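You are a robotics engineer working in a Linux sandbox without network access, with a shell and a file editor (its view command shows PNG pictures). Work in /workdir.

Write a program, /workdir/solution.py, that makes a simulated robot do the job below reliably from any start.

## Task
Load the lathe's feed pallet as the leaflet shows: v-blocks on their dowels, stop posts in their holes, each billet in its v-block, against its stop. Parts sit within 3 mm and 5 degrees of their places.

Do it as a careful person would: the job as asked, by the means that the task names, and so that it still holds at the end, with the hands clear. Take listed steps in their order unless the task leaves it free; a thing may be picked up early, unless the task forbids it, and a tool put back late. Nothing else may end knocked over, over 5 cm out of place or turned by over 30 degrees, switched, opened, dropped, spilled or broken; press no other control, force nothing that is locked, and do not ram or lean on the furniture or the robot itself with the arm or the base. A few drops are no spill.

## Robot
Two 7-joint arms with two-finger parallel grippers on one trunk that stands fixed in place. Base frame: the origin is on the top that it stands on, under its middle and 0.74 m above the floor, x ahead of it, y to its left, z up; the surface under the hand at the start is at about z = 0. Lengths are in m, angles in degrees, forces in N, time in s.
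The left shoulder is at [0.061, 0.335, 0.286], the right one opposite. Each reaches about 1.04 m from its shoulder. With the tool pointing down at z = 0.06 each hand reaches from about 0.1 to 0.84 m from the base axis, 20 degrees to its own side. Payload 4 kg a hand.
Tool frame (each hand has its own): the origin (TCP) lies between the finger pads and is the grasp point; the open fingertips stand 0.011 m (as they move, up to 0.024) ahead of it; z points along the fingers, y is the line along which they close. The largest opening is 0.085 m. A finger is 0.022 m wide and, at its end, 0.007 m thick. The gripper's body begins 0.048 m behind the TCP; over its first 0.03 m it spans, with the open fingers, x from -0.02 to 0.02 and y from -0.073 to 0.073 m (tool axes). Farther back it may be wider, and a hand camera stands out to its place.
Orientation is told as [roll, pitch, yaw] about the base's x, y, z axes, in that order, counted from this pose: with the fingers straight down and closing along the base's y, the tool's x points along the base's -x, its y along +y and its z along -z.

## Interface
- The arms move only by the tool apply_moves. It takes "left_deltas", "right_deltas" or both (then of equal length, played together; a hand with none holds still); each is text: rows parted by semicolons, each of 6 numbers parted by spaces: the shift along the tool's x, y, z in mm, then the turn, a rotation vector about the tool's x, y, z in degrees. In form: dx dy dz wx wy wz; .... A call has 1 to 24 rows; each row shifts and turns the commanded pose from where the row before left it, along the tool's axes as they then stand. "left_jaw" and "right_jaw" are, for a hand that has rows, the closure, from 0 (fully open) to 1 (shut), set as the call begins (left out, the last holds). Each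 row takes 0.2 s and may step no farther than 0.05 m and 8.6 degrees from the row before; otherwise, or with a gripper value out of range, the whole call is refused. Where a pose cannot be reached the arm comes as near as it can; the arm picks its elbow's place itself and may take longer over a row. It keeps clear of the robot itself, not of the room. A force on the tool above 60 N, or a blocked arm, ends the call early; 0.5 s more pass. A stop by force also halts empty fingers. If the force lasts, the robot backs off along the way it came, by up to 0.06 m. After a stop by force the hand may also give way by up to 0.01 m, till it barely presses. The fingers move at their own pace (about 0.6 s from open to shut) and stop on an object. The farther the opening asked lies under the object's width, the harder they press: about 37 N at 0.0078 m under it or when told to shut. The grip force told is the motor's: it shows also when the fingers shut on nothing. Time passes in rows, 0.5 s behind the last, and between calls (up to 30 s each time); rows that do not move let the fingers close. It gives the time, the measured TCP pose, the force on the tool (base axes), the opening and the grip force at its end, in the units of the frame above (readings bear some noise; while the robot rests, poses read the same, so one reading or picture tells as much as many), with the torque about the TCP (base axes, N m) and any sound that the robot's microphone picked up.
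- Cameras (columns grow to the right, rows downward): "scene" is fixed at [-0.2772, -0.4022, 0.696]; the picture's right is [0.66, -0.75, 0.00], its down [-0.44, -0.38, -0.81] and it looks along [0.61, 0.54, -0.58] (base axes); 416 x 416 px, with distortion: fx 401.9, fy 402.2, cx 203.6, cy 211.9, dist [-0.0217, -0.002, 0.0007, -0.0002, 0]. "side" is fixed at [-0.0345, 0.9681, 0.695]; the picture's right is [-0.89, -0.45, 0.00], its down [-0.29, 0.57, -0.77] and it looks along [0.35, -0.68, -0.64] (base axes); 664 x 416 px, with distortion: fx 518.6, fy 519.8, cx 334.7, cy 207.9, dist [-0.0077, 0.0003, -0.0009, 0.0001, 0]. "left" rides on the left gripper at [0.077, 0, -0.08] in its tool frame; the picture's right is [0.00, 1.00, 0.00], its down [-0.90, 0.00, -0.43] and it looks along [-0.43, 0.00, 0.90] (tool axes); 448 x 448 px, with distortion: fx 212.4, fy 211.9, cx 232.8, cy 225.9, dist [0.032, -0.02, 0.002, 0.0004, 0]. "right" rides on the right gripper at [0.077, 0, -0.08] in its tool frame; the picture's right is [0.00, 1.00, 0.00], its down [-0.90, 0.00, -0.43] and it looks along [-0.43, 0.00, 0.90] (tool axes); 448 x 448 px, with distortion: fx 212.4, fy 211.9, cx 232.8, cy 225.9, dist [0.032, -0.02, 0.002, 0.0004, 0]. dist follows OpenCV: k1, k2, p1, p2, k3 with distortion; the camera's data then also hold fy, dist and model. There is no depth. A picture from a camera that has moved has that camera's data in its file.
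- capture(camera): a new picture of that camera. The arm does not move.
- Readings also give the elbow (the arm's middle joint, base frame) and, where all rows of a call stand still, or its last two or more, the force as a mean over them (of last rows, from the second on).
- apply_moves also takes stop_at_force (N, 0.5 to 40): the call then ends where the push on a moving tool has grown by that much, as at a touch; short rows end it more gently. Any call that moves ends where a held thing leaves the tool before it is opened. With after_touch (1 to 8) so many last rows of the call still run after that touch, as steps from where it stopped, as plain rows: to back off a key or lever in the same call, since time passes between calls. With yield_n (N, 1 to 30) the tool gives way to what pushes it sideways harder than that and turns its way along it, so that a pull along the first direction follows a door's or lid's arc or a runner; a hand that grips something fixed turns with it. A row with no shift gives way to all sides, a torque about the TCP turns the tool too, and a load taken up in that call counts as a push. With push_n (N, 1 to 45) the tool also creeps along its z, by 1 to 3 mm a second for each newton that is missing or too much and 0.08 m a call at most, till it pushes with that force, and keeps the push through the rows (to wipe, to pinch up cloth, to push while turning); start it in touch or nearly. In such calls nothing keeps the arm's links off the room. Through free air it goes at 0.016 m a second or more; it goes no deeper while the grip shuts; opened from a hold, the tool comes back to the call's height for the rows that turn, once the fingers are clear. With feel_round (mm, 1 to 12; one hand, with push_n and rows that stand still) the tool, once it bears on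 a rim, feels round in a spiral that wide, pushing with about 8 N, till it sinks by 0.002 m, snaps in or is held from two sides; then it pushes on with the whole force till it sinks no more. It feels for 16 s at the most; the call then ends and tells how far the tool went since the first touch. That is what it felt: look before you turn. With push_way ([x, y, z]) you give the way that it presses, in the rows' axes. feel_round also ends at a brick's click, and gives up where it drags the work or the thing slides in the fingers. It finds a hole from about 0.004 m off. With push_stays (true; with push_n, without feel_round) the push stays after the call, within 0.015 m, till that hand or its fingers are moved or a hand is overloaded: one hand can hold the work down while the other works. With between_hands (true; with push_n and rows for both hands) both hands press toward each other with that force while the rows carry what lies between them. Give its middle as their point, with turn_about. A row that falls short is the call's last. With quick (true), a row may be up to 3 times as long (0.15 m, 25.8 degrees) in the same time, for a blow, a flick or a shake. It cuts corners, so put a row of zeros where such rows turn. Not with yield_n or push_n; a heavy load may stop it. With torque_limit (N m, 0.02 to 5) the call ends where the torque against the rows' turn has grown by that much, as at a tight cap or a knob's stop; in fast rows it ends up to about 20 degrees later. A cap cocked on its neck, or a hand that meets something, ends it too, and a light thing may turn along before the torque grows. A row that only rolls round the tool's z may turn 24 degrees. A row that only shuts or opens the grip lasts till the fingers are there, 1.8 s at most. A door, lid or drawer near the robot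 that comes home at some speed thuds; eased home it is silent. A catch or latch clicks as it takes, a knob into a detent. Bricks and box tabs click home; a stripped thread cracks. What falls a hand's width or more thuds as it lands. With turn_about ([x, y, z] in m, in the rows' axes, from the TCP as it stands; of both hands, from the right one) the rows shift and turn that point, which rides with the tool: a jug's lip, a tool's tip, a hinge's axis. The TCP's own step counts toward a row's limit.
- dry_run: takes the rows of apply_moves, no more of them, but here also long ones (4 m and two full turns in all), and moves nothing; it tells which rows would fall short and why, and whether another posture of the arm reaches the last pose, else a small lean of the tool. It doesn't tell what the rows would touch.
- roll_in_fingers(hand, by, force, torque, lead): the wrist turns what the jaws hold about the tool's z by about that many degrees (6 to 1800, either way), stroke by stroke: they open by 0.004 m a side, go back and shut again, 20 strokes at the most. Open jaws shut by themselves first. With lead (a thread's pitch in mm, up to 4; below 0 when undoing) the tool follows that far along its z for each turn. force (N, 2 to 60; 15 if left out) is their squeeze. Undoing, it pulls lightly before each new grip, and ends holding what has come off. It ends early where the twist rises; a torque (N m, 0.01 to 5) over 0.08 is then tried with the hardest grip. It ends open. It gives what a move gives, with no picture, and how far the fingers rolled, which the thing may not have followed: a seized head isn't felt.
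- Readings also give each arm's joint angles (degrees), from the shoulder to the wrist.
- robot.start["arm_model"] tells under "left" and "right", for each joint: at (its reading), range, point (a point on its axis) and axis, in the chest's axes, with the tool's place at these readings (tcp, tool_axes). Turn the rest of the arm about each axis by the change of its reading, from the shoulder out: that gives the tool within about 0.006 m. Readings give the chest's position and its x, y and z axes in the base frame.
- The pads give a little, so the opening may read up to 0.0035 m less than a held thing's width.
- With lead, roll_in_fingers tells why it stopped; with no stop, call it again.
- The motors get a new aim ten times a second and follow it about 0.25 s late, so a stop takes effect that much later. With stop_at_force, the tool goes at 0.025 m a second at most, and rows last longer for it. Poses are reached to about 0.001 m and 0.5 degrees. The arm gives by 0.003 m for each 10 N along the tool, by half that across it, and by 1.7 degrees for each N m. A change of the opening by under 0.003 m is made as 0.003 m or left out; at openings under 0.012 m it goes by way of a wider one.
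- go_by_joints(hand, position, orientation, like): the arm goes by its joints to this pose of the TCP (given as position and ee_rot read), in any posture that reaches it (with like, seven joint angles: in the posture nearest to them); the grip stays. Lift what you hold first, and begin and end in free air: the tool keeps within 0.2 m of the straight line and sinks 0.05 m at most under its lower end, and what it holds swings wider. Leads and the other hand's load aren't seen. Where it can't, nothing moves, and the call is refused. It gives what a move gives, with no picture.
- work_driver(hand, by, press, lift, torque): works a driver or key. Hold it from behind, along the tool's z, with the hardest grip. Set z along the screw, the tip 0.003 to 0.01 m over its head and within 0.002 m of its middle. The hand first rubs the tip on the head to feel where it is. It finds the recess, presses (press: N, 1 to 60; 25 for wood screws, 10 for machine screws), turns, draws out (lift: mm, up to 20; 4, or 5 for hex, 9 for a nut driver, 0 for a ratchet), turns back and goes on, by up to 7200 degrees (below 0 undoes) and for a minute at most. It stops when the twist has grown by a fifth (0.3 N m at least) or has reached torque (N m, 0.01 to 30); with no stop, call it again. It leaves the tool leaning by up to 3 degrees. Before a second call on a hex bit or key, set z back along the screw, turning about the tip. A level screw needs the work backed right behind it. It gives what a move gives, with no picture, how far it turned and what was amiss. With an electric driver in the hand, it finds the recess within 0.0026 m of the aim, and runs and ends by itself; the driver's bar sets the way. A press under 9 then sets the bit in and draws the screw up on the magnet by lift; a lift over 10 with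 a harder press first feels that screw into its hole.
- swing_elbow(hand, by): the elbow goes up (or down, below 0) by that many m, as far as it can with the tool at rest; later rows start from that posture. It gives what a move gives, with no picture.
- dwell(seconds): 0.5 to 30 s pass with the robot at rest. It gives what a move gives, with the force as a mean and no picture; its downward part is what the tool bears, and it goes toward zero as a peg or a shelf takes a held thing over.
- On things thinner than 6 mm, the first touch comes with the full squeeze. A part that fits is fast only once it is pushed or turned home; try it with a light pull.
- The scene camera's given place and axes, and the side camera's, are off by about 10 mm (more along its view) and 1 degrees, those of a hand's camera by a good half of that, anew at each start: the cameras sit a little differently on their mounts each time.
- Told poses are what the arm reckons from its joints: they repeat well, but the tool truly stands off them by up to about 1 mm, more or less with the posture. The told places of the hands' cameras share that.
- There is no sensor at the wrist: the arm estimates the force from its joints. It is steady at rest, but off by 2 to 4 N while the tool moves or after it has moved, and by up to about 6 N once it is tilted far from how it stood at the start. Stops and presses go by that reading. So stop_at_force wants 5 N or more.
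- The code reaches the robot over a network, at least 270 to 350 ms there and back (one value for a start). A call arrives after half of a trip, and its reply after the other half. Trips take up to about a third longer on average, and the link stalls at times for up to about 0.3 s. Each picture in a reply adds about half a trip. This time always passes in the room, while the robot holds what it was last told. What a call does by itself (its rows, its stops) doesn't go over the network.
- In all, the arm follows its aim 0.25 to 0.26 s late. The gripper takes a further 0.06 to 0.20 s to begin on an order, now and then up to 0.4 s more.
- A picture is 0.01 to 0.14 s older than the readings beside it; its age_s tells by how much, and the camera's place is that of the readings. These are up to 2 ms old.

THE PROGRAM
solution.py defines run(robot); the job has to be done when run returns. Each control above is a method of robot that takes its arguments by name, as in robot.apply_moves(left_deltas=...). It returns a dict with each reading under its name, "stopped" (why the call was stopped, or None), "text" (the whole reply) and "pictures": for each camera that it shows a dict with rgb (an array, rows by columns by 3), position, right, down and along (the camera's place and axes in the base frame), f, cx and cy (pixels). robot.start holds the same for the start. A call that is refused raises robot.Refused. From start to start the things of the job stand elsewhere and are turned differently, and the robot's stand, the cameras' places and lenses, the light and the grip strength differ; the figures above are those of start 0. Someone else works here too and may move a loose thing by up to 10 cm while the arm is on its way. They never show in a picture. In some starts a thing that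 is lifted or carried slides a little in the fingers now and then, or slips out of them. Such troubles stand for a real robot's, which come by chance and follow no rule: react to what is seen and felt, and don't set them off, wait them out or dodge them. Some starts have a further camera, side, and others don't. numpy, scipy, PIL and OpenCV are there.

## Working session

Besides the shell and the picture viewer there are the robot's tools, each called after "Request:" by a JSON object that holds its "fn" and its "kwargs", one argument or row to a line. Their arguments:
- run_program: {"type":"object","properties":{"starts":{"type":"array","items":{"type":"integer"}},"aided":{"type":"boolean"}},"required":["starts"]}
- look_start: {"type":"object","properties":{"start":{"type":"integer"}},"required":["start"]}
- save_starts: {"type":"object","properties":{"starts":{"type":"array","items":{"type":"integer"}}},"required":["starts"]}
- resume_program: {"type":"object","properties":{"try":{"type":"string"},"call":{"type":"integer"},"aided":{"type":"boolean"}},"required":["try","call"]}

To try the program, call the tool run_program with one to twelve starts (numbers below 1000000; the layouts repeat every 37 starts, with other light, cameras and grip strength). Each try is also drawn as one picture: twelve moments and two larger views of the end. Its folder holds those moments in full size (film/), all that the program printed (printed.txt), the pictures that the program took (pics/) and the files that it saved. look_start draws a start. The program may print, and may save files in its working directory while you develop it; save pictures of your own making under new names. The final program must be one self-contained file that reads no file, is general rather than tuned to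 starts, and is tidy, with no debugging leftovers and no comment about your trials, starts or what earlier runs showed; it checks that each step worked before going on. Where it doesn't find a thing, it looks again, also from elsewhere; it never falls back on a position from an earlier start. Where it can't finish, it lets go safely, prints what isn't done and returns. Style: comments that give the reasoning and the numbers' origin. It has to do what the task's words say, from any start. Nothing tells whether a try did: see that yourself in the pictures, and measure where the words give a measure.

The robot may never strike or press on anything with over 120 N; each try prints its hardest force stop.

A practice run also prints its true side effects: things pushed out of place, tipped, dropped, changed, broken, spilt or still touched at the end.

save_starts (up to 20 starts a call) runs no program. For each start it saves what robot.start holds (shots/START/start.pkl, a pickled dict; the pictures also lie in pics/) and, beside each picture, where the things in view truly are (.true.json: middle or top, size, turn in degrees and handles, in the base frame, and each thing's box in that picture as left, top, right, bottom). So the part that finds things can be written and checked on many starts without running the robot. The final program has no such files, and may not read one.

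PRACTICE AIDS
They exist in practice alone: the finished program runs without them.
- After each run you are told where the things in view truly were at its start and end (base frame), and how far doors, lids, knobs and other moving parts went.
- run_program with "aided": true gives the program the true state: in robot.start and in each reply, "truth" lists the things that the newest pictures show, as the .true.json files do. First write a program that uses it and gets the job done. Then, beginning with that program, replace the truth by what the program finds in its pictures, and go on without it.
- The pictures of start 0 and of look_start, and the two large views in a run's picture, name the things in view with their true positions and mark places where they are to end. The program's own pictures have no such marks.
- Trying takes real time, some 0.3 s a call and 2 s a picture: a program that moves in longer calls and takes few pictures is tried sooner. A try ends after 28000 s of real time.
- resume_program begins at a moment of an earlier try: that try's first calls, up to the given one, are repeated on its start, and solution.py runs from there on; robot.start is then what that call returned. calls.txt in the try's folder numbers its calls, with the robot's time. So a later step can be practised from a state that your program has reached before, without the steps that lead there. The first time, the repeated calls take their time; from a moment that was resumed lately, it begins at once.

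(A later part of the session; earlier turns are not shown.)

View /workdir/dev/a.png

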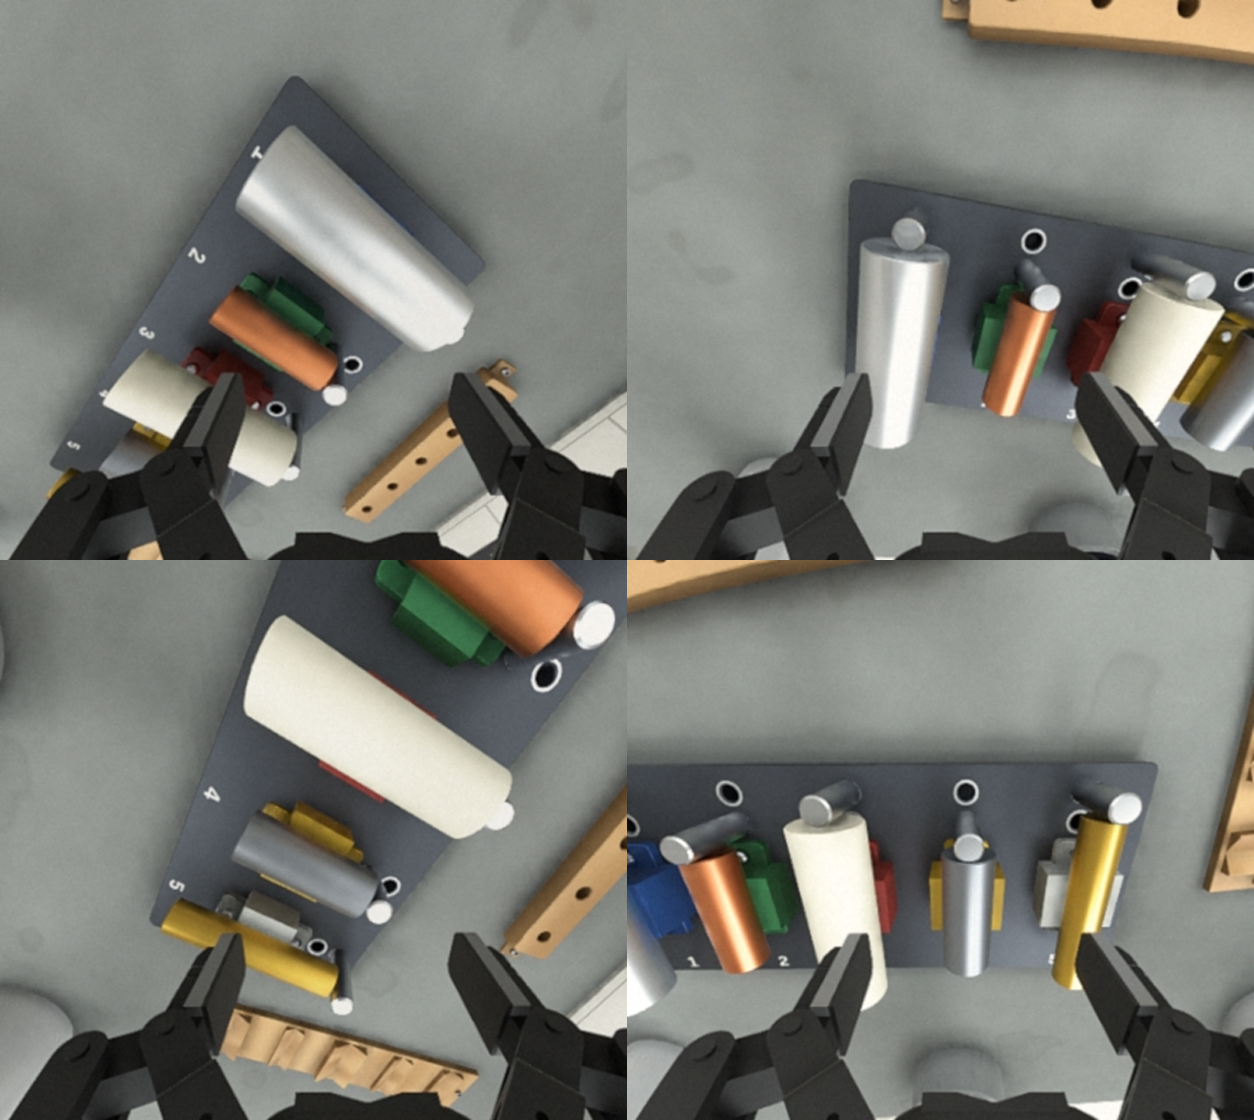

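Request:
{"fn": "run_program", "kwargs": {
  "starts": [1012,1013,1014,1015,1016,1017,1018,1019,1020,1021,1022,1023]
}}

```text
start 1012: the program ran to its end; ended at 95 s after 52 calls; force stops 0; side effects: none; picture: runs/027_start1012/film.png
truly, at the start (base frame, m): pallet plate middle [0.222, 0.216, 0.015], turned 95.0 degrees; blue v-block middle [0.448, 0.471, 0.017], turned -100.0 degrees; stop post middle [0.465, 0.288, 0.038], turned -90.0 degrees; aluminium billet middle [0.341, -0.098, 0.032], turned -100.0 degrees; green v-block middle [0.342, 0.693, 0.013], turned -106.0 degrees; stop post middle [0.465, 0.244, 0.038], turned -90.0 degrees; copper billet middle [0.512, -0.219, 0.014], turned -40.0 degrees; red v-block middle [0.511, 0.592, 0.016], turned -20.0 degrees; stop post middle [0.465, 0.2, 0.038], turned -90.0 degrees; nylon billet middle [0.208, -0.216, 0.02], turned -2.0 degrees; yellow v-block middle [0.31, 0.48, 0.014], turned -71.0 degrees; stop post middle [0.465, 0.156, 0.038], turned -90.0 degrees; steel billet middle [0.595, -0.103, 0.016], turned -48.0 degrees; white v-block middle [0.405, 0.384, 0.012], turned -83.0 degrees; stop post middle [0.465, 0.112, 0.038], turned -90.0 degrees; brass billet middle [0.289, -0.265, 0.013], turned 178.0 degrees
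truly, at the end (base frame, m): pallet plate middle [0.222, 0.216, 0.015], turned 95.0 degrees; blue v-block middle [0.448, 0.471, 0.017], turned -100.0 degrees; stop post middle [0.465, 0.288, 0.038], turned -90.0 degrees; aluminium billet middle [0.341, -0.098, 0.032], turned -100.0 degrees; green v-block middle [0.342, 0.693, 0.013], turned -106.0 degrees; stop post middle [0.465, 0.244, 0.038], turned -90.0 degrees; copper billet middle [0.512, -0.219, 0.014], turned -40.0 degrees; red v-block middle [0.511, 0.592, 0.016], turned -20.0 degrees; stop post middle [0.465, 0.2, 0.038], turned -90.0 degrees; nylon billet middle [0.208, -0.216, 0.02], turned -2.0 degrees; yellow v-block middle [0.31, 0.48, 0.014], turned -71.0 degrees; stop post middle [0.465, 0.156, 0.038], turned -90.0 degrees; steel billet middle [0.595, -0.103, 0.016], turned -48.0 degrees; white v-block middle [0.405, 0.384, 0.012], turned -83.0 degrees; stop post middle [0.465, 0.112, 0.038], turned -90.0 degrees; brass billet middle [0.289, -0.265, 0.013], turned 178.0 degrees
Giving up: the pallet or the post rack was not found.
Not done: blue v-block, green v-block, red v-block, yellow v-block, white v-block, stop post 1, stop post 2, stop post 3, stop post 4, stop post 5, aluminium billet, nylon billet, brass billet, copper billet, steel billet

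start 1013: the program ran to its end; ended at 760 s after 408 calls; force stops 0; side effects: none; picture: runs/027_start1013/film.png
truly, at the start (base frame, m): pallet plate middle [0.326, 0.105, 0.015], turned -91.0 degrees; blue v-block middle [0.49, 0.38, 0.017], turned -71.0 degrees; stop post middle [0.465, 0.188, 0.038], turned -90.0 degrees; aluminium billet middle [0.38, -0.21, 0.034], turned -90.0 degrees; green v-block middle [0.344, 0.561, 0.013], turned 78.0 degrees; stop post middle [0.465, 0.144, 0.038], turned -90.0 degrees; copper billet middle [0.479, -0.131, 0.014], turned -177.0 degrees; red v-block middle [0.398, 0.434, 0.016], turned 11.0 degrees; stop post middle [0.465, 0.1, 0.038], turned -90.0 degrees; nylon billet middle [0.194, -0.264, 0.02], turned 163.0 degrees; yellow v-block middle [0.183, 0.371, 0.014], turned 129.0 degrees; stop post middle [0.465, 0.056, 0.038], turned -90.0 degrees; steel billet middle [0.508, -0.078, 0.016], turned -20.0 degrees; white v-block middle [0.483, 0.25, 0.012], turned -79.0 degrees; stop post middle [0.465, 0.012, 0.038], turned -90.0 degrees; brass billet middle [0.318, -0.21, 0.022], turned -90.0 degrees
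truly, at the end (base frame, m): pallet plate middle [0.326, 0.105, 0.015], turned -91.0 degrees; blue v-block middle [0.327, 0.257, 0.036], turned -91.0 degrees; stop post middle [0.389, -0.048, 0.039], turned -122.0 degrees; aluminium billet middle [0.327, 0.257, 0.065], turned -1.0 degrees; green v-block middle [0.325, 0.181, 0.032], turned 88.0 degrees; stop post middle [0.371, 0.028, 0.039], turned -92.0 degrees; copper billet middle [0.326, 0.181, 0.053], turned 178.0 degrees; red v-block middle [0.324, 0.105, 0.035], turned -91.0 degrees; stop post middle [0.392, 0.104, 0.039], turned -91.0 degrees; nylon billet middle [0.324, 0.105, 0.061], turned 179.0 degrees; yellow v-block middle [0.322, 0.029, 0.033], turned -91.0 degrees; stop post middle [0.374, 0.18, 0.039], turned 29.0 degrees; steel billet middle [0.322, 0.029, 0.056], turned -1.0 degrees; white v-block middle [0.32, -0.047, 0.031], turned -91.0 degrees; stop post middle [0.395, 0.256, 0.039], turned 179.0 degrees; brass billet middle [0.321, -0.047, 0.051], turned -1.0 degrees
The pallet is loaded.

start 1014: the program ran to its end; ended at 768 s after 392 calls; force stops 0; side effects: none; picture: runs/027_start1014/film.png
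truly, at the start (base frame, m): pallet plate middle [0.259, 0.148, 0.015], turned 90.0 degrees; blue v-block middle [0.473, 0.428, 0.017], turned 113.0 degrees; stop post middle [0.415, 0.238, 0.038], turned -90.0 degrees; aluminium billet middle [0.33, -0.16, 0.034], turned -90.0 degrees; green v-block middle [0.117, 0.522, 0.013], turned 142.0 degrees; stop post middle [0.415, 0.194, 0.038], turned -90.0 degrees; copper billet middle [0.392, -0.16, 0.024], turned -90.0 degrees; red v-block middle [0.349, 0.568, 0.016], turned -33.0 degrees; stop post middle [0.415, 0.15, 0.038], turned -90.0 degrees; nylon billet middle [0.18, -0.248, 0.02], turned 5.0 degrees; yellow v-block middle [0.317, 0.408, 0.014], turned 102.0 degrees; stop post middle [0.415, 0.106, 0.038], turned -90.0 degrees; steel billet middle [0.538, -0.124, 0.016], turned -50.0 degrees; white v-block middle [0.451, 0.324, 0.012], turned 143.0 degrees; stop post middle [0.415, 0.062, 0.038], turned -90.0 degrees; brass billet middle [0.268, -0.16, 0.022], turned -90.0 degrees
truly, at the end (base frame, m): pallet plate middle [0.259, 0.148, 0.015], turned 90.0 degrees; blue v-block middle [0.262, -0.004, 0.036], turned 90.0 degrees; stop post middle [0.193, 0.3, 0.039], turned 0.0 degrees; aluminium billet middle [0.262, -0.004, 0.065], turned 180.0 degrees; green v-block middle [0.262, 0.072, 0.032], turned 90.0 degrees; stop post middle [0.213, 0.224, 0.039], turned 30.0 degrees; copper billet middle [0.261, 0.072, 0.053], turned -180.0 degrees; red v-block middle [0.262, 0.148, 0.035], turned -90.0 degrees; stop post middle [0.193, 0.148, 0.039], turned 1.0 degrees; nylon billet middle [0.261, 0.148, 0.061], turned 0.0 degrees; yellow v-block middle [0.262, 0.224, 0.033], turned 90.0 degrees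; stop post middle [0.213, 0.072, 0.039], turned -1.0 degrees; steel billet middle [0.262, 0.224, 0.056], turned 180.0 degrees; white v-block middle [0.262, 0.3, 0.031], turned 90.0 degrees; stop post middle [0.193, -0.004, 0.039], turned 90.0 degrees; brass billet middle [0.261, 0.3, 0.051], turned 0.0 degrees
The pallet is loaded.

start 1015: the program ran to its end; ended at 838 s after 429 calls; force stops 0; side effects: none; picture: runs/027_start1015/film.png
truly, at the start (base frame, m): pallet plate middle [0.286, 0.211, 0.015], turned 80.0 degrees; blue v-block middle [0.423, 0.503, 0.017], turned -64.0 degrees; stop post middle [0.465, 0.288, 0.038], turned -90.0 degrees; aluminium billet middle [0.38, -0.11, 0.034], turned -90.0 degrees; green v-block middle [0.321, 0.616, 0.013], turned -65.0 degrees; stop post middle [0.465, 0.244, 0.038], turned -90.0 degrees; copper billet middle [0.439, -0.222, 0.014], turned -170.0 degrees; red v-block middle [0.557, 0.545, 0.016], turned -174.0 degrees; stop post middle [0.465, 0.2, 0.038], turned -90.0 degrees; nylon billet middle [0.256, -0.11, 0.031], turned -90.0 degrees; yellow v-block middle [0.2, 0.506, 0.014], turned 87.0 degrees; stop post middle [0.465, 0.156, 0.038], turned -90.0 degrees; steel billet middle [0.634, -0.088, 0.016], turned 87.0 degrees; white v-block middle [0.495, 0.381, 0.012], turned -36.0 degrees; stop post middle [0.465, 0.112, 0.038], turned -90.0 degrees; brass billet middle [0.318, -0.11, 0.022], turned -90.0 degrees
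truly, at the end (base frame, m): pallet plate middle [0.286, 0.211, 0.015], turned 80.0 degrees; blue v-block middle [0.263, 0.06, 0.036], turned -100.0 degrees; stop post middle [0.247, 0.372, 0.039], turned -70.0 degrees; aluminium billet middle [0.264, 0.06, 0.065], turned -10.0 degrees; green v-block middle [0.276, 0.135, 0.032], turned -100.0 degrees; stop post middle [0.253, 0.293, 0.039], turned 49.0 degrees; copper billet middle [0.277, 0.135, 0.053], turned 170.0 degrees; red v-block middle [0.289, 0.211, 0.035], turned -99.0 degrees; stop post middle [0.221, 0.221, 0.039], turned -10.0 degrees; nylon billet middle [0.289, 0.211, 0.061], turned 171.0 degrees; yellow v-block middle [0.302, 0.285, 0.033], turned 80.0 degrees; stop post middle [0.228, 0.143, 0.039], turned -40.0 degrees; steel billet middle [0.301, 0.286, 0.055], turned 170.0 degrees; white v-block middle [0.314, 0.36, 0.031], turned -100.0 degrees; stop post middle [0.196, 0.072, 0.039], turned 171.0 degrees; brass billet middle [0.314, 0.36, 0.051], turned -10.0 degrees
The pallet is loaded.

start 1016: the program ran to its end; ended at 1011 s after 238 calls; force stops 0; side effects: none; picture: runs/027_start1016/film.png
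truly, at the start (base frame, m): pallet plate middle [0.264, 0.193, 0.015], turned -85.0 degrees; blue v-block middle [0.604, 0.528, 0.017], turned -155.0 degrees; stop post middle [0.465, 0.288, 0.038], turned -90.0 degrees; aluminium billet middle [0.38, -0.11, 0.034], turned -90.0 degrees; green v-block middle [0.223, 0.61, 0.013], turned 13.0 degrees; stop post middle [0.465, 0.244, 0.038], turned -90.0 degrees; copper billet middle [0.47, 0.013, 0.014], turned 103.0 degrees; red v-block middle [0.456, 0.609, 0.016], turned -126.0 degrees; stop post middle [0.465, 0.2, 0.038], turned -90.0 degrees; nylon billet middle [0.177, -0.149, 0.024], turned -156.0 degrees; yellow v-block middle [0.353, 0.459, 0.014], turned 129.0 degrees; stop post middle [0.465, 0.156, 0.038], turned -90.0 degrees; steel billet middle [0.591, -0.068, 0.016], turned 143.0 degrees; white v-block middle [0.46, 0.456, 0.012], turned 150.0 degrees; stop post middle [0.465, 0.112, 0.038], turned -90.0 degrees; brass billet middle [0.318, -0.11, 0.022], turned -90.0 degrees
truly, at the end (base frame, m): pallet plate middle [0.264, 0.193, 0.015], turned -85.0 degrees; blue v-block middle [0.248, 0.345, 0.036], turned 95.0 degrees; stop post middle [0.465, 0.288, 0.038], turned -90.0 degrees; aluminium billet middle [0.38, -0.11, 0.034], turned -90.0 degrees; green v-block middle [0.255, 0.269, 0.032], turned -85.0 degrees; stop post middle [0.465, 0.244, 0.038], turned -90.0 degrees; copper billet middle [0.47, 0.013, 0.014], turned 103.0 degrees; red v-block middle [0.261, 0.193, 0.035], turned -85.0 degrees; stop post middle [0.465, 0.2, 0.038], turned -90.0 degrees; nylon billet middle [0.177, -0.149, 0.024], turned -156.0 degrees; yellow v-block middle [0.268, 0.118, 0.033], turned 95.0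 degrees; stop post middle [0.465, 0.156, 0.038], turned -90.0 degrees; steel billet middle [0.591, -0.068, 0.016], turned 143.0 degrees; white v-block middle [0.46, 0.456, 0.012], turned 150.0 degrees; stop post middle [0.465, 0.112, 0.038], turned -90.0 degrees; brass billet middle [0.318, -0.11, 0.022], turned -90.0 degrees
Trouble: the white v-block is not where it was.
Trouble: the white v-block is not where it was.
Trouble: there is no way to take the white v-block.
Trouble: the white v-block was not found.
Trouble: the fingers did not get down at the white v-block.
Trouble: the fingers did not get down at the white v-block.
Trouble: the fingers did not get down at the white v-block.
Not done: white v-block, stop post 1, stop post 2, stop post 3, stop post 4, stop post 5, aluminium billet, nylon billet, brass billet, copper billet, steel billet

start 1017: the program ran to its end; ended at 689 s after 383 calls; force stops 0; side effects: none; picture: runs/027_start1017/film.png
truly, at the start (base frame, m): pallet plate middle [0.331, 0.193, 0.015], turned -87.0 degrees; blue v-block middle [0.425, 0.492, 0.017], turned -92.0 degrees; stop post middle [0.465, 0.288, 0.038], turned -90.0 degrees; aluminium billet middle [0.38, -0.11, 0.034], turned -90.0 degrees; green v-block middle [0.483, 0.627, 0.013], turned 126.0 degrees; stop post middle [0.465, 0.244, 0.038], turned -90.0 degrees; copper billet middle [0.468, -0.21, 0.014], turned -54.0 degrees; red v-block middle [0.588, 0.603, 0.016], turned -145.0 degrees; stop post middle [0.465, 0.2, 0.038], turned -90.0 degrees; nylon billet middle [0.273, -0.207, 0.02], turned -100.0 degrees; yellow v-block middle [0.268, 0.447, 0.014], turned 88.0 degrees; stop post middle [0.465, 0.156, 0.038], turned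 -90.0 degrees; steel billet middle [0.466, 0.019, 0.016], turned 39.0 degrees; white v-block middle [0.486, 0.404, 0.012], turned 138.0 degrees; stop post middle [0.465, 0.112, 0.038], turned -90.0 degrees; brass billet middle [0.318, -0.11, 0.022], turned -90.0 degrees
truly, at the end (base frame, m): pallet plate middle [0.331, 0.193, 0.015], turned -87.0 degrees; blue v-block middle [0.32, 0.344, 0.036], turned -87.0 degrees; stop post middle [0.404, 0.045, 0.039], turned -117.0 degrees; aluminium billet middle [0.321, 0.344, 0.065], turned 3.0 degrees; green v-block middle [0.324, 0.268, 0.032], turned 93.0 degrees; stop post middle [0.382, 0.12, 0.039], turned -87.0 degrees; copper billet middle [0.325, 0.268, 0.053], turned 3.0 degrees; red v-block middle [0.328, 0.192, 0.035], turned -87.0 degrees; stop post middle [0.397, 0.196, 0.039], turned -88.0 degrees; nylon billet middle [0.328, 0.192, 0.061], turned -177.0 degrees; yellow v-block middle [0.332, 0.117, 0.033], turned 92.0 degrees; stop post middle [0.373, 0.271, 0.039], turned -117.0 degrees; steel billet middle [0.334, 0.117, 0.055], turned 2.0 degrees; white v-block middle [0.336, 0.041, 0.031], turned 93.0 degrees; stop post middle [0.389, 0.348, 0.039], turned 152.0 degrees; brass billet middle [0.336, 0.041, 0.051], turned -177.0 degrees
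The pallet is loaded.

start 1018: the program ran to its end; ended at 807 s after 411 calls; force stops 0; side effects: none; picture: runs/027_start1018/film.png
truly, at the start (base frame, m): pallet plate middle [0.276, 0.178, 0.015], turned 76.0 degrees; blue v-block middle [0.535, 0.467, 0.017], turned -125.0 degrees; stop post middle [0.465, 0.288, 0.038], turned -90.0 degrees; aluminium billet middle [0.38, -0.11, 0.034], turned -90.0 degrees; green v-block middle [0.237, 0.462, 0.013], turned 69.0 degrees; stop post middle [0.465, 0.244, 0.038], turned -90.0 degrees; copper billet middle [0.442, -0.11, 0.024], turned -90.0 degrees; red v-block middle [0.496, 0.64, 0.016], turned 78.0 degrees; stop post middle [0.465, 0.2, 0.038], turned -90.0 degrees; nylon billet middle [0.256, -0.11, 0.031], turned -90.0 degrees; yellow v-block middle [0.413, 0.493, 0.014], turned -72.0 degrees; stop post middle [0.465, 0.156, 0.038], turned -90.0 degrees; steel billet middle [0.493, 0.01, 0.016], turned -98.0 degrees; white v-block middle [0.486, 0.37, 0.012], turned 98.0 degrees; stop post middle [0.465, 0.112, 0.038], turned -90.0 degrees; brass billet middle [0.318, -0.11, 0.022], turned -90.0 degrees
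truly, at the end (base frame, m): pallet plate middle [0.276, 0.178, 0.015], turned 76.0 degrees; blue v-block middle [0.242, 0.03, 0.036], turned 76.0 degrees; stop post middle [0.25, 0.341, 0.039], turned -45.0 degrees; aluminium billet middle [0.242, 0.03, 0.065], turned -14.0 degrees; green v-block middle [0.26, 0.103, 0.032], turned 76.0 degrees; stop post middle [0.251, 0.263, 0.039], turned 45.0 degrees; copper billet middle [0.26, 0.103, 0.053], turned 166.0 degrees; red v-block middle [0.279, 0.177, 0.035], turned 76.0 degrees; stop post middle [0.213, 0.194, 0.039], turned -14.0 degrees; nylon billet middle [0.279, 0.177, 0.061], turned 166.0 degrees; yellow v-block middle [0.298, 0.251, 0.033], turned -104.0 degrees; stop post middle [0.213, 0.115, 0.039], turned -14.0 degrees; steel billet middle [0.298, 0.251, 0.056], turned 166.0 degrees; white v-block middle [0.316, 0.325, 0.031], turned 76.0 degrees; stop post middle [0.176, 0.046, 0.039], turned 136.0 degrees; brass billet middle [0.316, 0.325, 0.051], turned -14.0 degrees
The pallet is loaded.

start 1019: the program ran to its end; ended at 728 s after 385 calls; force stops 0; side effects: none; picture: runs/027_start1019/film.png
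truly, at the start (base frame, m): pallet plate middle [0.297, 0.067, 0.015], turned -93.0 degrees; blue v-block middle [0.41, 0.399, 0.017], turned -157.0 degrees; stop post middle [0.465, 0.188, 0.038], turned -90.0 degrees; aluminium billet middle [0.38, -0.21, 0.034], turned -90.0 degrees; green v-block middle [0.319, 0.48, 0.013], turned 95.0 degrees; stop post middle [0.465, 0.144, 0.038], turned -90.0 degrees; copper billet middle [0.455, -0.071, 0.014], turned 157.0 degrees; red v-block middle [0.577, 0.453, 0.016], turned 34.0 degrees; stop post middle [0.465, 0.1, 0.038], turned -90.0 degrees; nylon billet middle [0.256, -0.21, 0.031], turned -90.0 degrees; yellow v-block middle [0.257, 0.344, 0.014], turned -25.0 degrees; stop post middle [0.465, 0.056, 0.038], turned -90.0 degrees; steel billet middle [0.587, -0.237, 0.016], turned -144.0 degrees; white v-block middle [0.456, 0.29, 0.012], turned 180.0 degrees; stop post middle [0.465, 0.012, 0.038], turned -90.0 degrees; brass billet middle [0.318, -0.21, 0.022], turned -90.0 degrees
truly, at the end (base frame, m): pallet plate middle [0.297, 0.067, 0.015], turned -93.0 degrees; blue v-block middle [0.302, 0.219, 0.036], turned -93.0 degrees; stop post middle [0.355, -0.088, 0.039], turned -123.0 degrees; aluminium billet middle [0.303, 0.219, 0.065], turned -3.0 degrees; green v-block middle [0.298, 0.143, 0.032], turned 87.0 degrees; stop post middle [0.34, -0.011, 0.039], turned -152.0 degrees; copper billet middle [0.299, 0.143, 0.053], turned 177.0 degrees; red v-block middle [0.295, 0.067, 0.035], turned 87.0 degrees; stop post middle [0.363, 0.064, 0.039], turned 178.0 degrees; nylon billet middle [0.295, 0.067, 0.061], turned 177.0 degrees; yellow v-block middle [0.291, -0.008, 0.033], turned 87.0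 degrees; stop post middle [0.347, 0.14, 0.039], turned -93.0 degrees; steel billet middle [0.292, -0.008, 0.056], turned 177.0 degrees; white v-block middle [0.287, -0.085, 0.031], turned 87.0 degrees; stop post middle [0.371, 0.215, 0.039], turned -124.0 degrees; brass billet middle [0.287, -0.085, 0.051], turned 177.0 degrees
The pallet is loaded.

start 1020: the program ran to its end; ended at 824 s after 399 calls; force stops 0; side effects: none; picture: runs/027_start1020/film.png
truly, at the start (base frame, m): pallet plate middle [0.266, 0.201, 0.015], turned -80.0 degrees; blue v-block middle [0.416, 0.485, 0.017], turned -112.0 degrees; stop post middle [0.465, 0.288, 0.038], turned -90.0 degrees; aluminium billet middle [0.38, -0.11, 0.034], turned -90.0 degrees; green v-block middle [0.315, 0.604, 0.013], turned 104.0 degrees; stop post middle [0.465, 0.244, 0.038], turned -90.0 degrees; copper billet middle [0.492, -0.014, 0.014], turned -73.0 degrees; red v-block middle [0.556, 0.528, 0.016], turned 15.0 degrees; stop post middle [0.465, 0.2, 0.038], turned -90.0 degrees; nylon billet middle [0.121, -0.275, 0.02], turned 134.0 degrees; yellow v-block middle [0.237, 0.484, 0.014], turned 125.0 degrees; stop post middle [0.465, 0.156, 0.038], turned -90.0 degrees; steel billet middle [0.602, -0.077, 0.016], turned -67.0 degrees; white v-block middle [0.442, 0.382, 0.012], turned 37.0 degrees; stop post middle [0.465, 0.112, 0.038], turned -90.0 degrees; brass billet middle [0.318, -0.11, 0.022], turned -90.0 degrees
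truly, at the end (base frame, m): pallet plate middle [0.266, 0.201, 0.015], turned -80.0 degrees; blue v-block middle [0.235, 0.35, 0.036], turned -80.0 degrees; stop post middle [0.358, 0.063, 0.039], turned -170.0 degrees; aluminium billet middle [0.236, 0.351, 0.065], turned 10.0 degrees; green v-block middle [0.249, 0.276, 0.032], turned 100.0 degrees; stop post middle [0.325, 0.135, 0.039], turned -169.0 degrees; copper billet middle [0.25, 0.276, 0.053], turned 10.0 degrees; red v-block middle [0.263, 0.2, 0.035], turned -79.0 degrees; stop post middle [0.33, 0.213, 0.039], turned -140.0 degrees; nylon billet middle [0.263, 0.2, 0.061], turned -169.0 degrees; yellow v-block middle [0.277, 0.126, 0.033], turned 100.0 degrees; stop post middle [0.298, 0.284, 0.039], turned -169.0 degrees; steel billet middle [0.277, 0.126, 0.056], turned -170.0 degrees; white v-block middle [0.291, 0.051, 0.031], turned 100.0 degrees; stop post middle [0.303, 0.362, 0.039], turned -80.0 degrees; brass billet middle [0.291, 0.051, 0.051], turned -170.0 degrees
The pallet is loaded.

start 1021: the program ran to its end; ended at 738 s after 389 calls; force stops 0; side effects: none; picture: runs/027_start1021/film.png
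truly, at the start (base frame, m): pallet plate middle [0.325, 0.193, 0.015], turned -92.0 degrees; blue v-block middle [0.445, 0.529, 0.017], turned 141.0 degrees; stop post middle [0.465, 0.288, 0.038], turned -90.0 degrees; aluminium billet middle [0.38, -0.11, 0.034], turned -90.0 degrees; green v-block middle [0.293, 0.467, 0.013], turned -12.0 degrees; stop post middle [0.465, 0.244, 0.038], turned -90.0 degrees; copper billet middle [0.499, -0.012, 0.014], turned 38.0 degrees; red v-block middle [0.476, 0.634, 0.016], turned 125.0 degrees; stop post middle [0.465, 0.2, 0.038], turned -90.0 degrees; nylon billet middle [0.178, -0.233, 0.02], turned 130.0 degrees; yellow v-block middle [0.201, 0.468, 0.014], turned -137.0 degrees; stop post middle [0.465, 0.156, 0.038], turned -90.0 degrees; steel billet middle [0.563, -0.113, 0.02], turned -130.0 degrees; white v-block middle [0.481, 0.419, 0.012], turned 171.0 degrees; stop post middle [0.465, 0.112, 0.038], turned -90.0 degrees; brass billet middle [0.318, -0.11, 0.022], turned -90.0 degrees
truly, at the end (base frame, m): pallet plate middle [0.325, 0.193, 0.015], turned -92.0 degrees; blue v-block middle [0.328, 0.346, 0.036], turned 88.0 degrees; stop post middle [0.385, 0.039, 0.039], turned -123.0 degrees; aluminium billet middle [0.329, 0.346, 0.065], turned -2.0 degrees; green v-block middle [0.325, 0.27, 0.032], turned -92.0 degrees; stop post middle [0.368, 0.116, 0.039], turned 177.0 degrees; copper billet middle [0.326, 0.27, 0.053], turned 178.0 degrees; red v-block middle [0.322, 0.194, 0.035], turned 88.0 degrees; stop post middle [0.391, 0.191, 0.039], turned -3.0 degrees; nylon billet middle [0.322, 0.194, 0.061], turned 178.0 degrees; yellow v-block middle [0.319, 0.118, 0.033], turned 88.0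 degrees; stop post middle [0.374, 0.268, 0.039], turned 117.0 degrees; steel billet middle [0.32, 0.118, 0.056], turned -2.0 degrees; white v-block middle [0.316, 0.042, 0.031], turned 87.0 degrees; stop post middle [0.397, 0.343, 0.039], turned -3.0 degrees; brass billet middle [0.317, 0.042, 0.051], turned 177.0 degrees
The pallet is loaded.

start 1022: the program ran to its end; ended at 799 s after 402 calls; force stops 0; side effects: none; picture: runs/027_start1022/film.png
truly, at the start (base frame, m): pallet plate middle [0.265, 0.218, 0.015], turned -102.0 degrees; blue v-block middle [0.451, 0.511, 0.017], turned -122.0 degrees; stop post middle [0.465, 0.288, 0.038], turned -90.0 degrees; aluminium billet middle [0.38, -0.11, 0.034], turned -90.0 degrees; green v-block middle [0.161, 0.481, 0.013], turned 86.0 degrees; stop post middle [0.465, 0.244, 0.038], turned -90.0 degrees; copper billet middle [0.465, -0.13, 0.022], turned -89.0 degrees; red v-block middle [0.365, 0.661, 0.016], turned 17.0 degrees; stop post middle [0.465, 0.2, 0.038], turned -90.0 degrees; nylon billet middle [0.088, -0.062, 0.02], turned -110.0 degrees; yellow v-block middle [0.336, 0.497, 0.014], turned -82.0 degrees; stop post middle [0.465, 0.156, 0.038], turned -90.0 degrees; steel billet middle [0.604, -0.207, 0.016], turned 98.0 degrees; white v-block middle [0.457, 0.407, 0.012], turned 98.0 degrees; stop post middle [0.465, 0.112, 0.038], turned -90.0 degrees; brass billet middle [0.318, -0.11, 0.022], turned -90.0 degrees
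truly, at the end (base frame, m): pallet plate middle [0.265, 0.218, 0.015], turned -102.0 degrees; blue v-block middle [0.295, 0.367, 0.036], turned -102.0 degrees; stop post middle [0.297, 0.055, 0.039], turned -162.0 degrees; aluminium billet middle [0.295, 0.366, 0.065], turned -12.0 degrees; green v-block middle [0.278, 0.292, 0.032], turned 78.0 degrees; stop post middle [0.293, 0.134, 0.039], turned -133.0 degrees; copper billet middle [0.279, 0.292, 0.053], turned 168.0 degrees; red v-block middle [0.262, 0.218, 0.035], turned -102.0 degrees; stop post middle [0.329, 0.204, 0.039], turned -162.0 degrees; nylon billet middle [0.262, 0.219, 0.061], turned -12.0 degrees; yellow v-block middle [0.246, 0.144, 0.033], turned -102.0 degrees; stop post middle [0.326, 0.282, 0.039], turned -73.0 degrees; steel billet middle [0.247, 0.144, 0.056], turned 168.0 degrees; white v-block middle [0.23, 0.07, 0.031], turned 78.0 degrees; stop post middle [0.362, 0.352, 0.039], turned -133.0 degrees; brass billet middle [0.23, 0.07, 0.051], turned 168.0 degrees
Trouble: the left hand was stopped in row 4 (left hand): the held thing left the tool; the commanded pose is now the measured one.
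The pallet is loaded.

start 1023: the program ran to its end; ended at 788 s after 396 calls; force stops 0; side effects: none; picture: runs/027_start1023/film.png
truly, at the start (base frame, m): pallet plate middle [0.223, 0.166, 0.015], turned -86.0 degrees; blue v-block middle [0.477, 0.399, 0.017], turned -97.0 degrees; stop post middle [0.415, 0.238, 0.038], turned -90.0 degrees; aluminium billet middle [0.33, -0.16, 0.034], turned -90.0 degrees; green v-block middle [0.285, 0.541, 0.013], turned -1.0 degrees; stop post middle [0.415, 0.194, 0.038], turned -90.0 degrees; copper billet middle [0.392, -0.16, 0.024], turned -90.0 degrees; red v-block middle [0.439, 0.552, 0.016], turned 47.0 degrees; stop post middle [0.415, 0.15, 0.038], turned -90.0 degrees; nylon billet middle [0.126, -0.18, 0.02], turned 130.0 degrees; yellow v-block middle [0.143, 0.426, 0.014], turned 166.0 degrees; stop post middle [0.415, 0.106, 0.038], turned -90.0 degrees; steel billet middle [0.454, -0.206, 0.023], turned -92.0 degrees; white v-block middle [0.413, 0.313, 0.012], turned -161.0 degrees; stop post middle [0.415, 0.062, 0.038], turned -90.0 degrees; brass billet middle [0.247, -0.135, 0.021], turned 78.0 degrees
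truly, at the end (base frame, m): pallet plate middle [0.223, 0.166, 0.015], turned -86.0 degrees; blue v-block middle [0.209, 0.317, 0.036], turned -86.0 degrees; stop post middle [0.301, 0.019, 0.039], turned -86.0 degrees; aluminium billet middle [0.21, 0.317, 0.065], turned -176.0 degrees; green v-block middle [0.215, 0.241, 0.032], turned -86.0 degrees; stop post middle [0.275, 0.094, 0.039], turned -86.0 degrees; copper billet middle [0.214, 0.241, 0.053], turned -176.0 degrees; red v-block middle [0.22, 0.165, 0.035], turned 95.0 degrees; stop post middle [0.289, 0.171, 0.039], turned -86.0 degrees; nylon billet middle [0.221, 0.165, 0.061], turned -175.0 degrees; yellow v-block middle [0.226, 0.09, 0.033], turned 94.0 degrees; stop post middle [0.263, 0.245, 0.039], turned -175.0 degrees; steel billet middle [0.228, 0.09, 0.055], turned 4.0 degrees; white v-block middle [0.232, 0.014, 0.031], turned -85.0 degrees; stop post middle [0.277, 0.322, 0.039], turned -144.0 degrees; brass billet middle [0.233, 0.014, 0.051], turned -175.0 degrees
The pallet is loaded.
```

```bash
cd /workdir && ls dev dev/parts runs | head -120 && cat runs/027_start1012/printed.txt && cat runs/027_start1016/printed.txt
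```

```text
dev:
a.png
b.png
ba.py
bak
base.py
brief.py
build.sh
cal.pkl
cam.py
check.py
data.py
gaps.py
he0.pkl
kin0.py
lib.py
mkcal.py
mont.py
old_job.py
old_view.py
parts
rec.py
replay.py
side0.png
side1.png
side2.png
stub.py
sub.py
survey_collector.py
t_body.py
t_find.py
t_fit.py
t_fit2.py
t_fix.py
t_holes.py
t_inhand.py
t_model.py
t_plan.py
t_scene.py
t_shove.py
t_vis.py
tab.py
x.py
x2.py
x_capture.py

dev/parts:
a_head.py
b_geom.py
c_shapes.py
d_view.py
e_arm.py
f_parts.py
f_search.py
g_plan.py
h_scene.py
i_job.py

runs:
002_start1
004_start0
005_start0
006_start0
007_start10
007_start5
008_start0
008_start13
008_start17
008_start23
008_start24
008_start26
008_start28
008_start29
008_start30
008_start32
008_start35
008_start7
009_start36
010_start0
010_start1
010_start2
010_start3
011_start10
011_start11
011_start4
011_start5
011_start6
011_start7
011_start8
011_start9
012_start2
012_start5
013_start5
014_start5
015_start5
016_start2
017_start10
017_start12
017_start13
017_start21
017_start24
017_start3
017_start30
017_start4
017_start6
017_start7
017_start8
017_start9
018_start11
018_start13
018_start14
018_start15
018_start16
018_start17
018_start18
018_start19
018_start20
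018_start22
018_start23
018_start31
Giving up: the pallet or the post rack was not found.
Not done: blue v-block, green v-block, red v-block, yellow v-block, white v-block, stop post 1, stop post 2, stop post 3, stop post 4, stop post 5, aluminium billet, nylon billet, brass billet, copper billet, steel billet
Trouble: the white v-block is not where it was.
Trouble: the white v-block is not where it was.
Trouble: there is no way to take the white v-block.
Trouble: the white v-block was not found.
Trouble: the fingers did not get down at the white v-block.
Trouble: the fingers did not get down at the white v-block.
Trouble: the fingers did not get down at the white v-block.
Not done: white v-block, stop post 1, stop post 2, stop post 3, stop post 4, stop post 5, aluminium billet, nylon billet, brass billet, copper billet, steel billet
```

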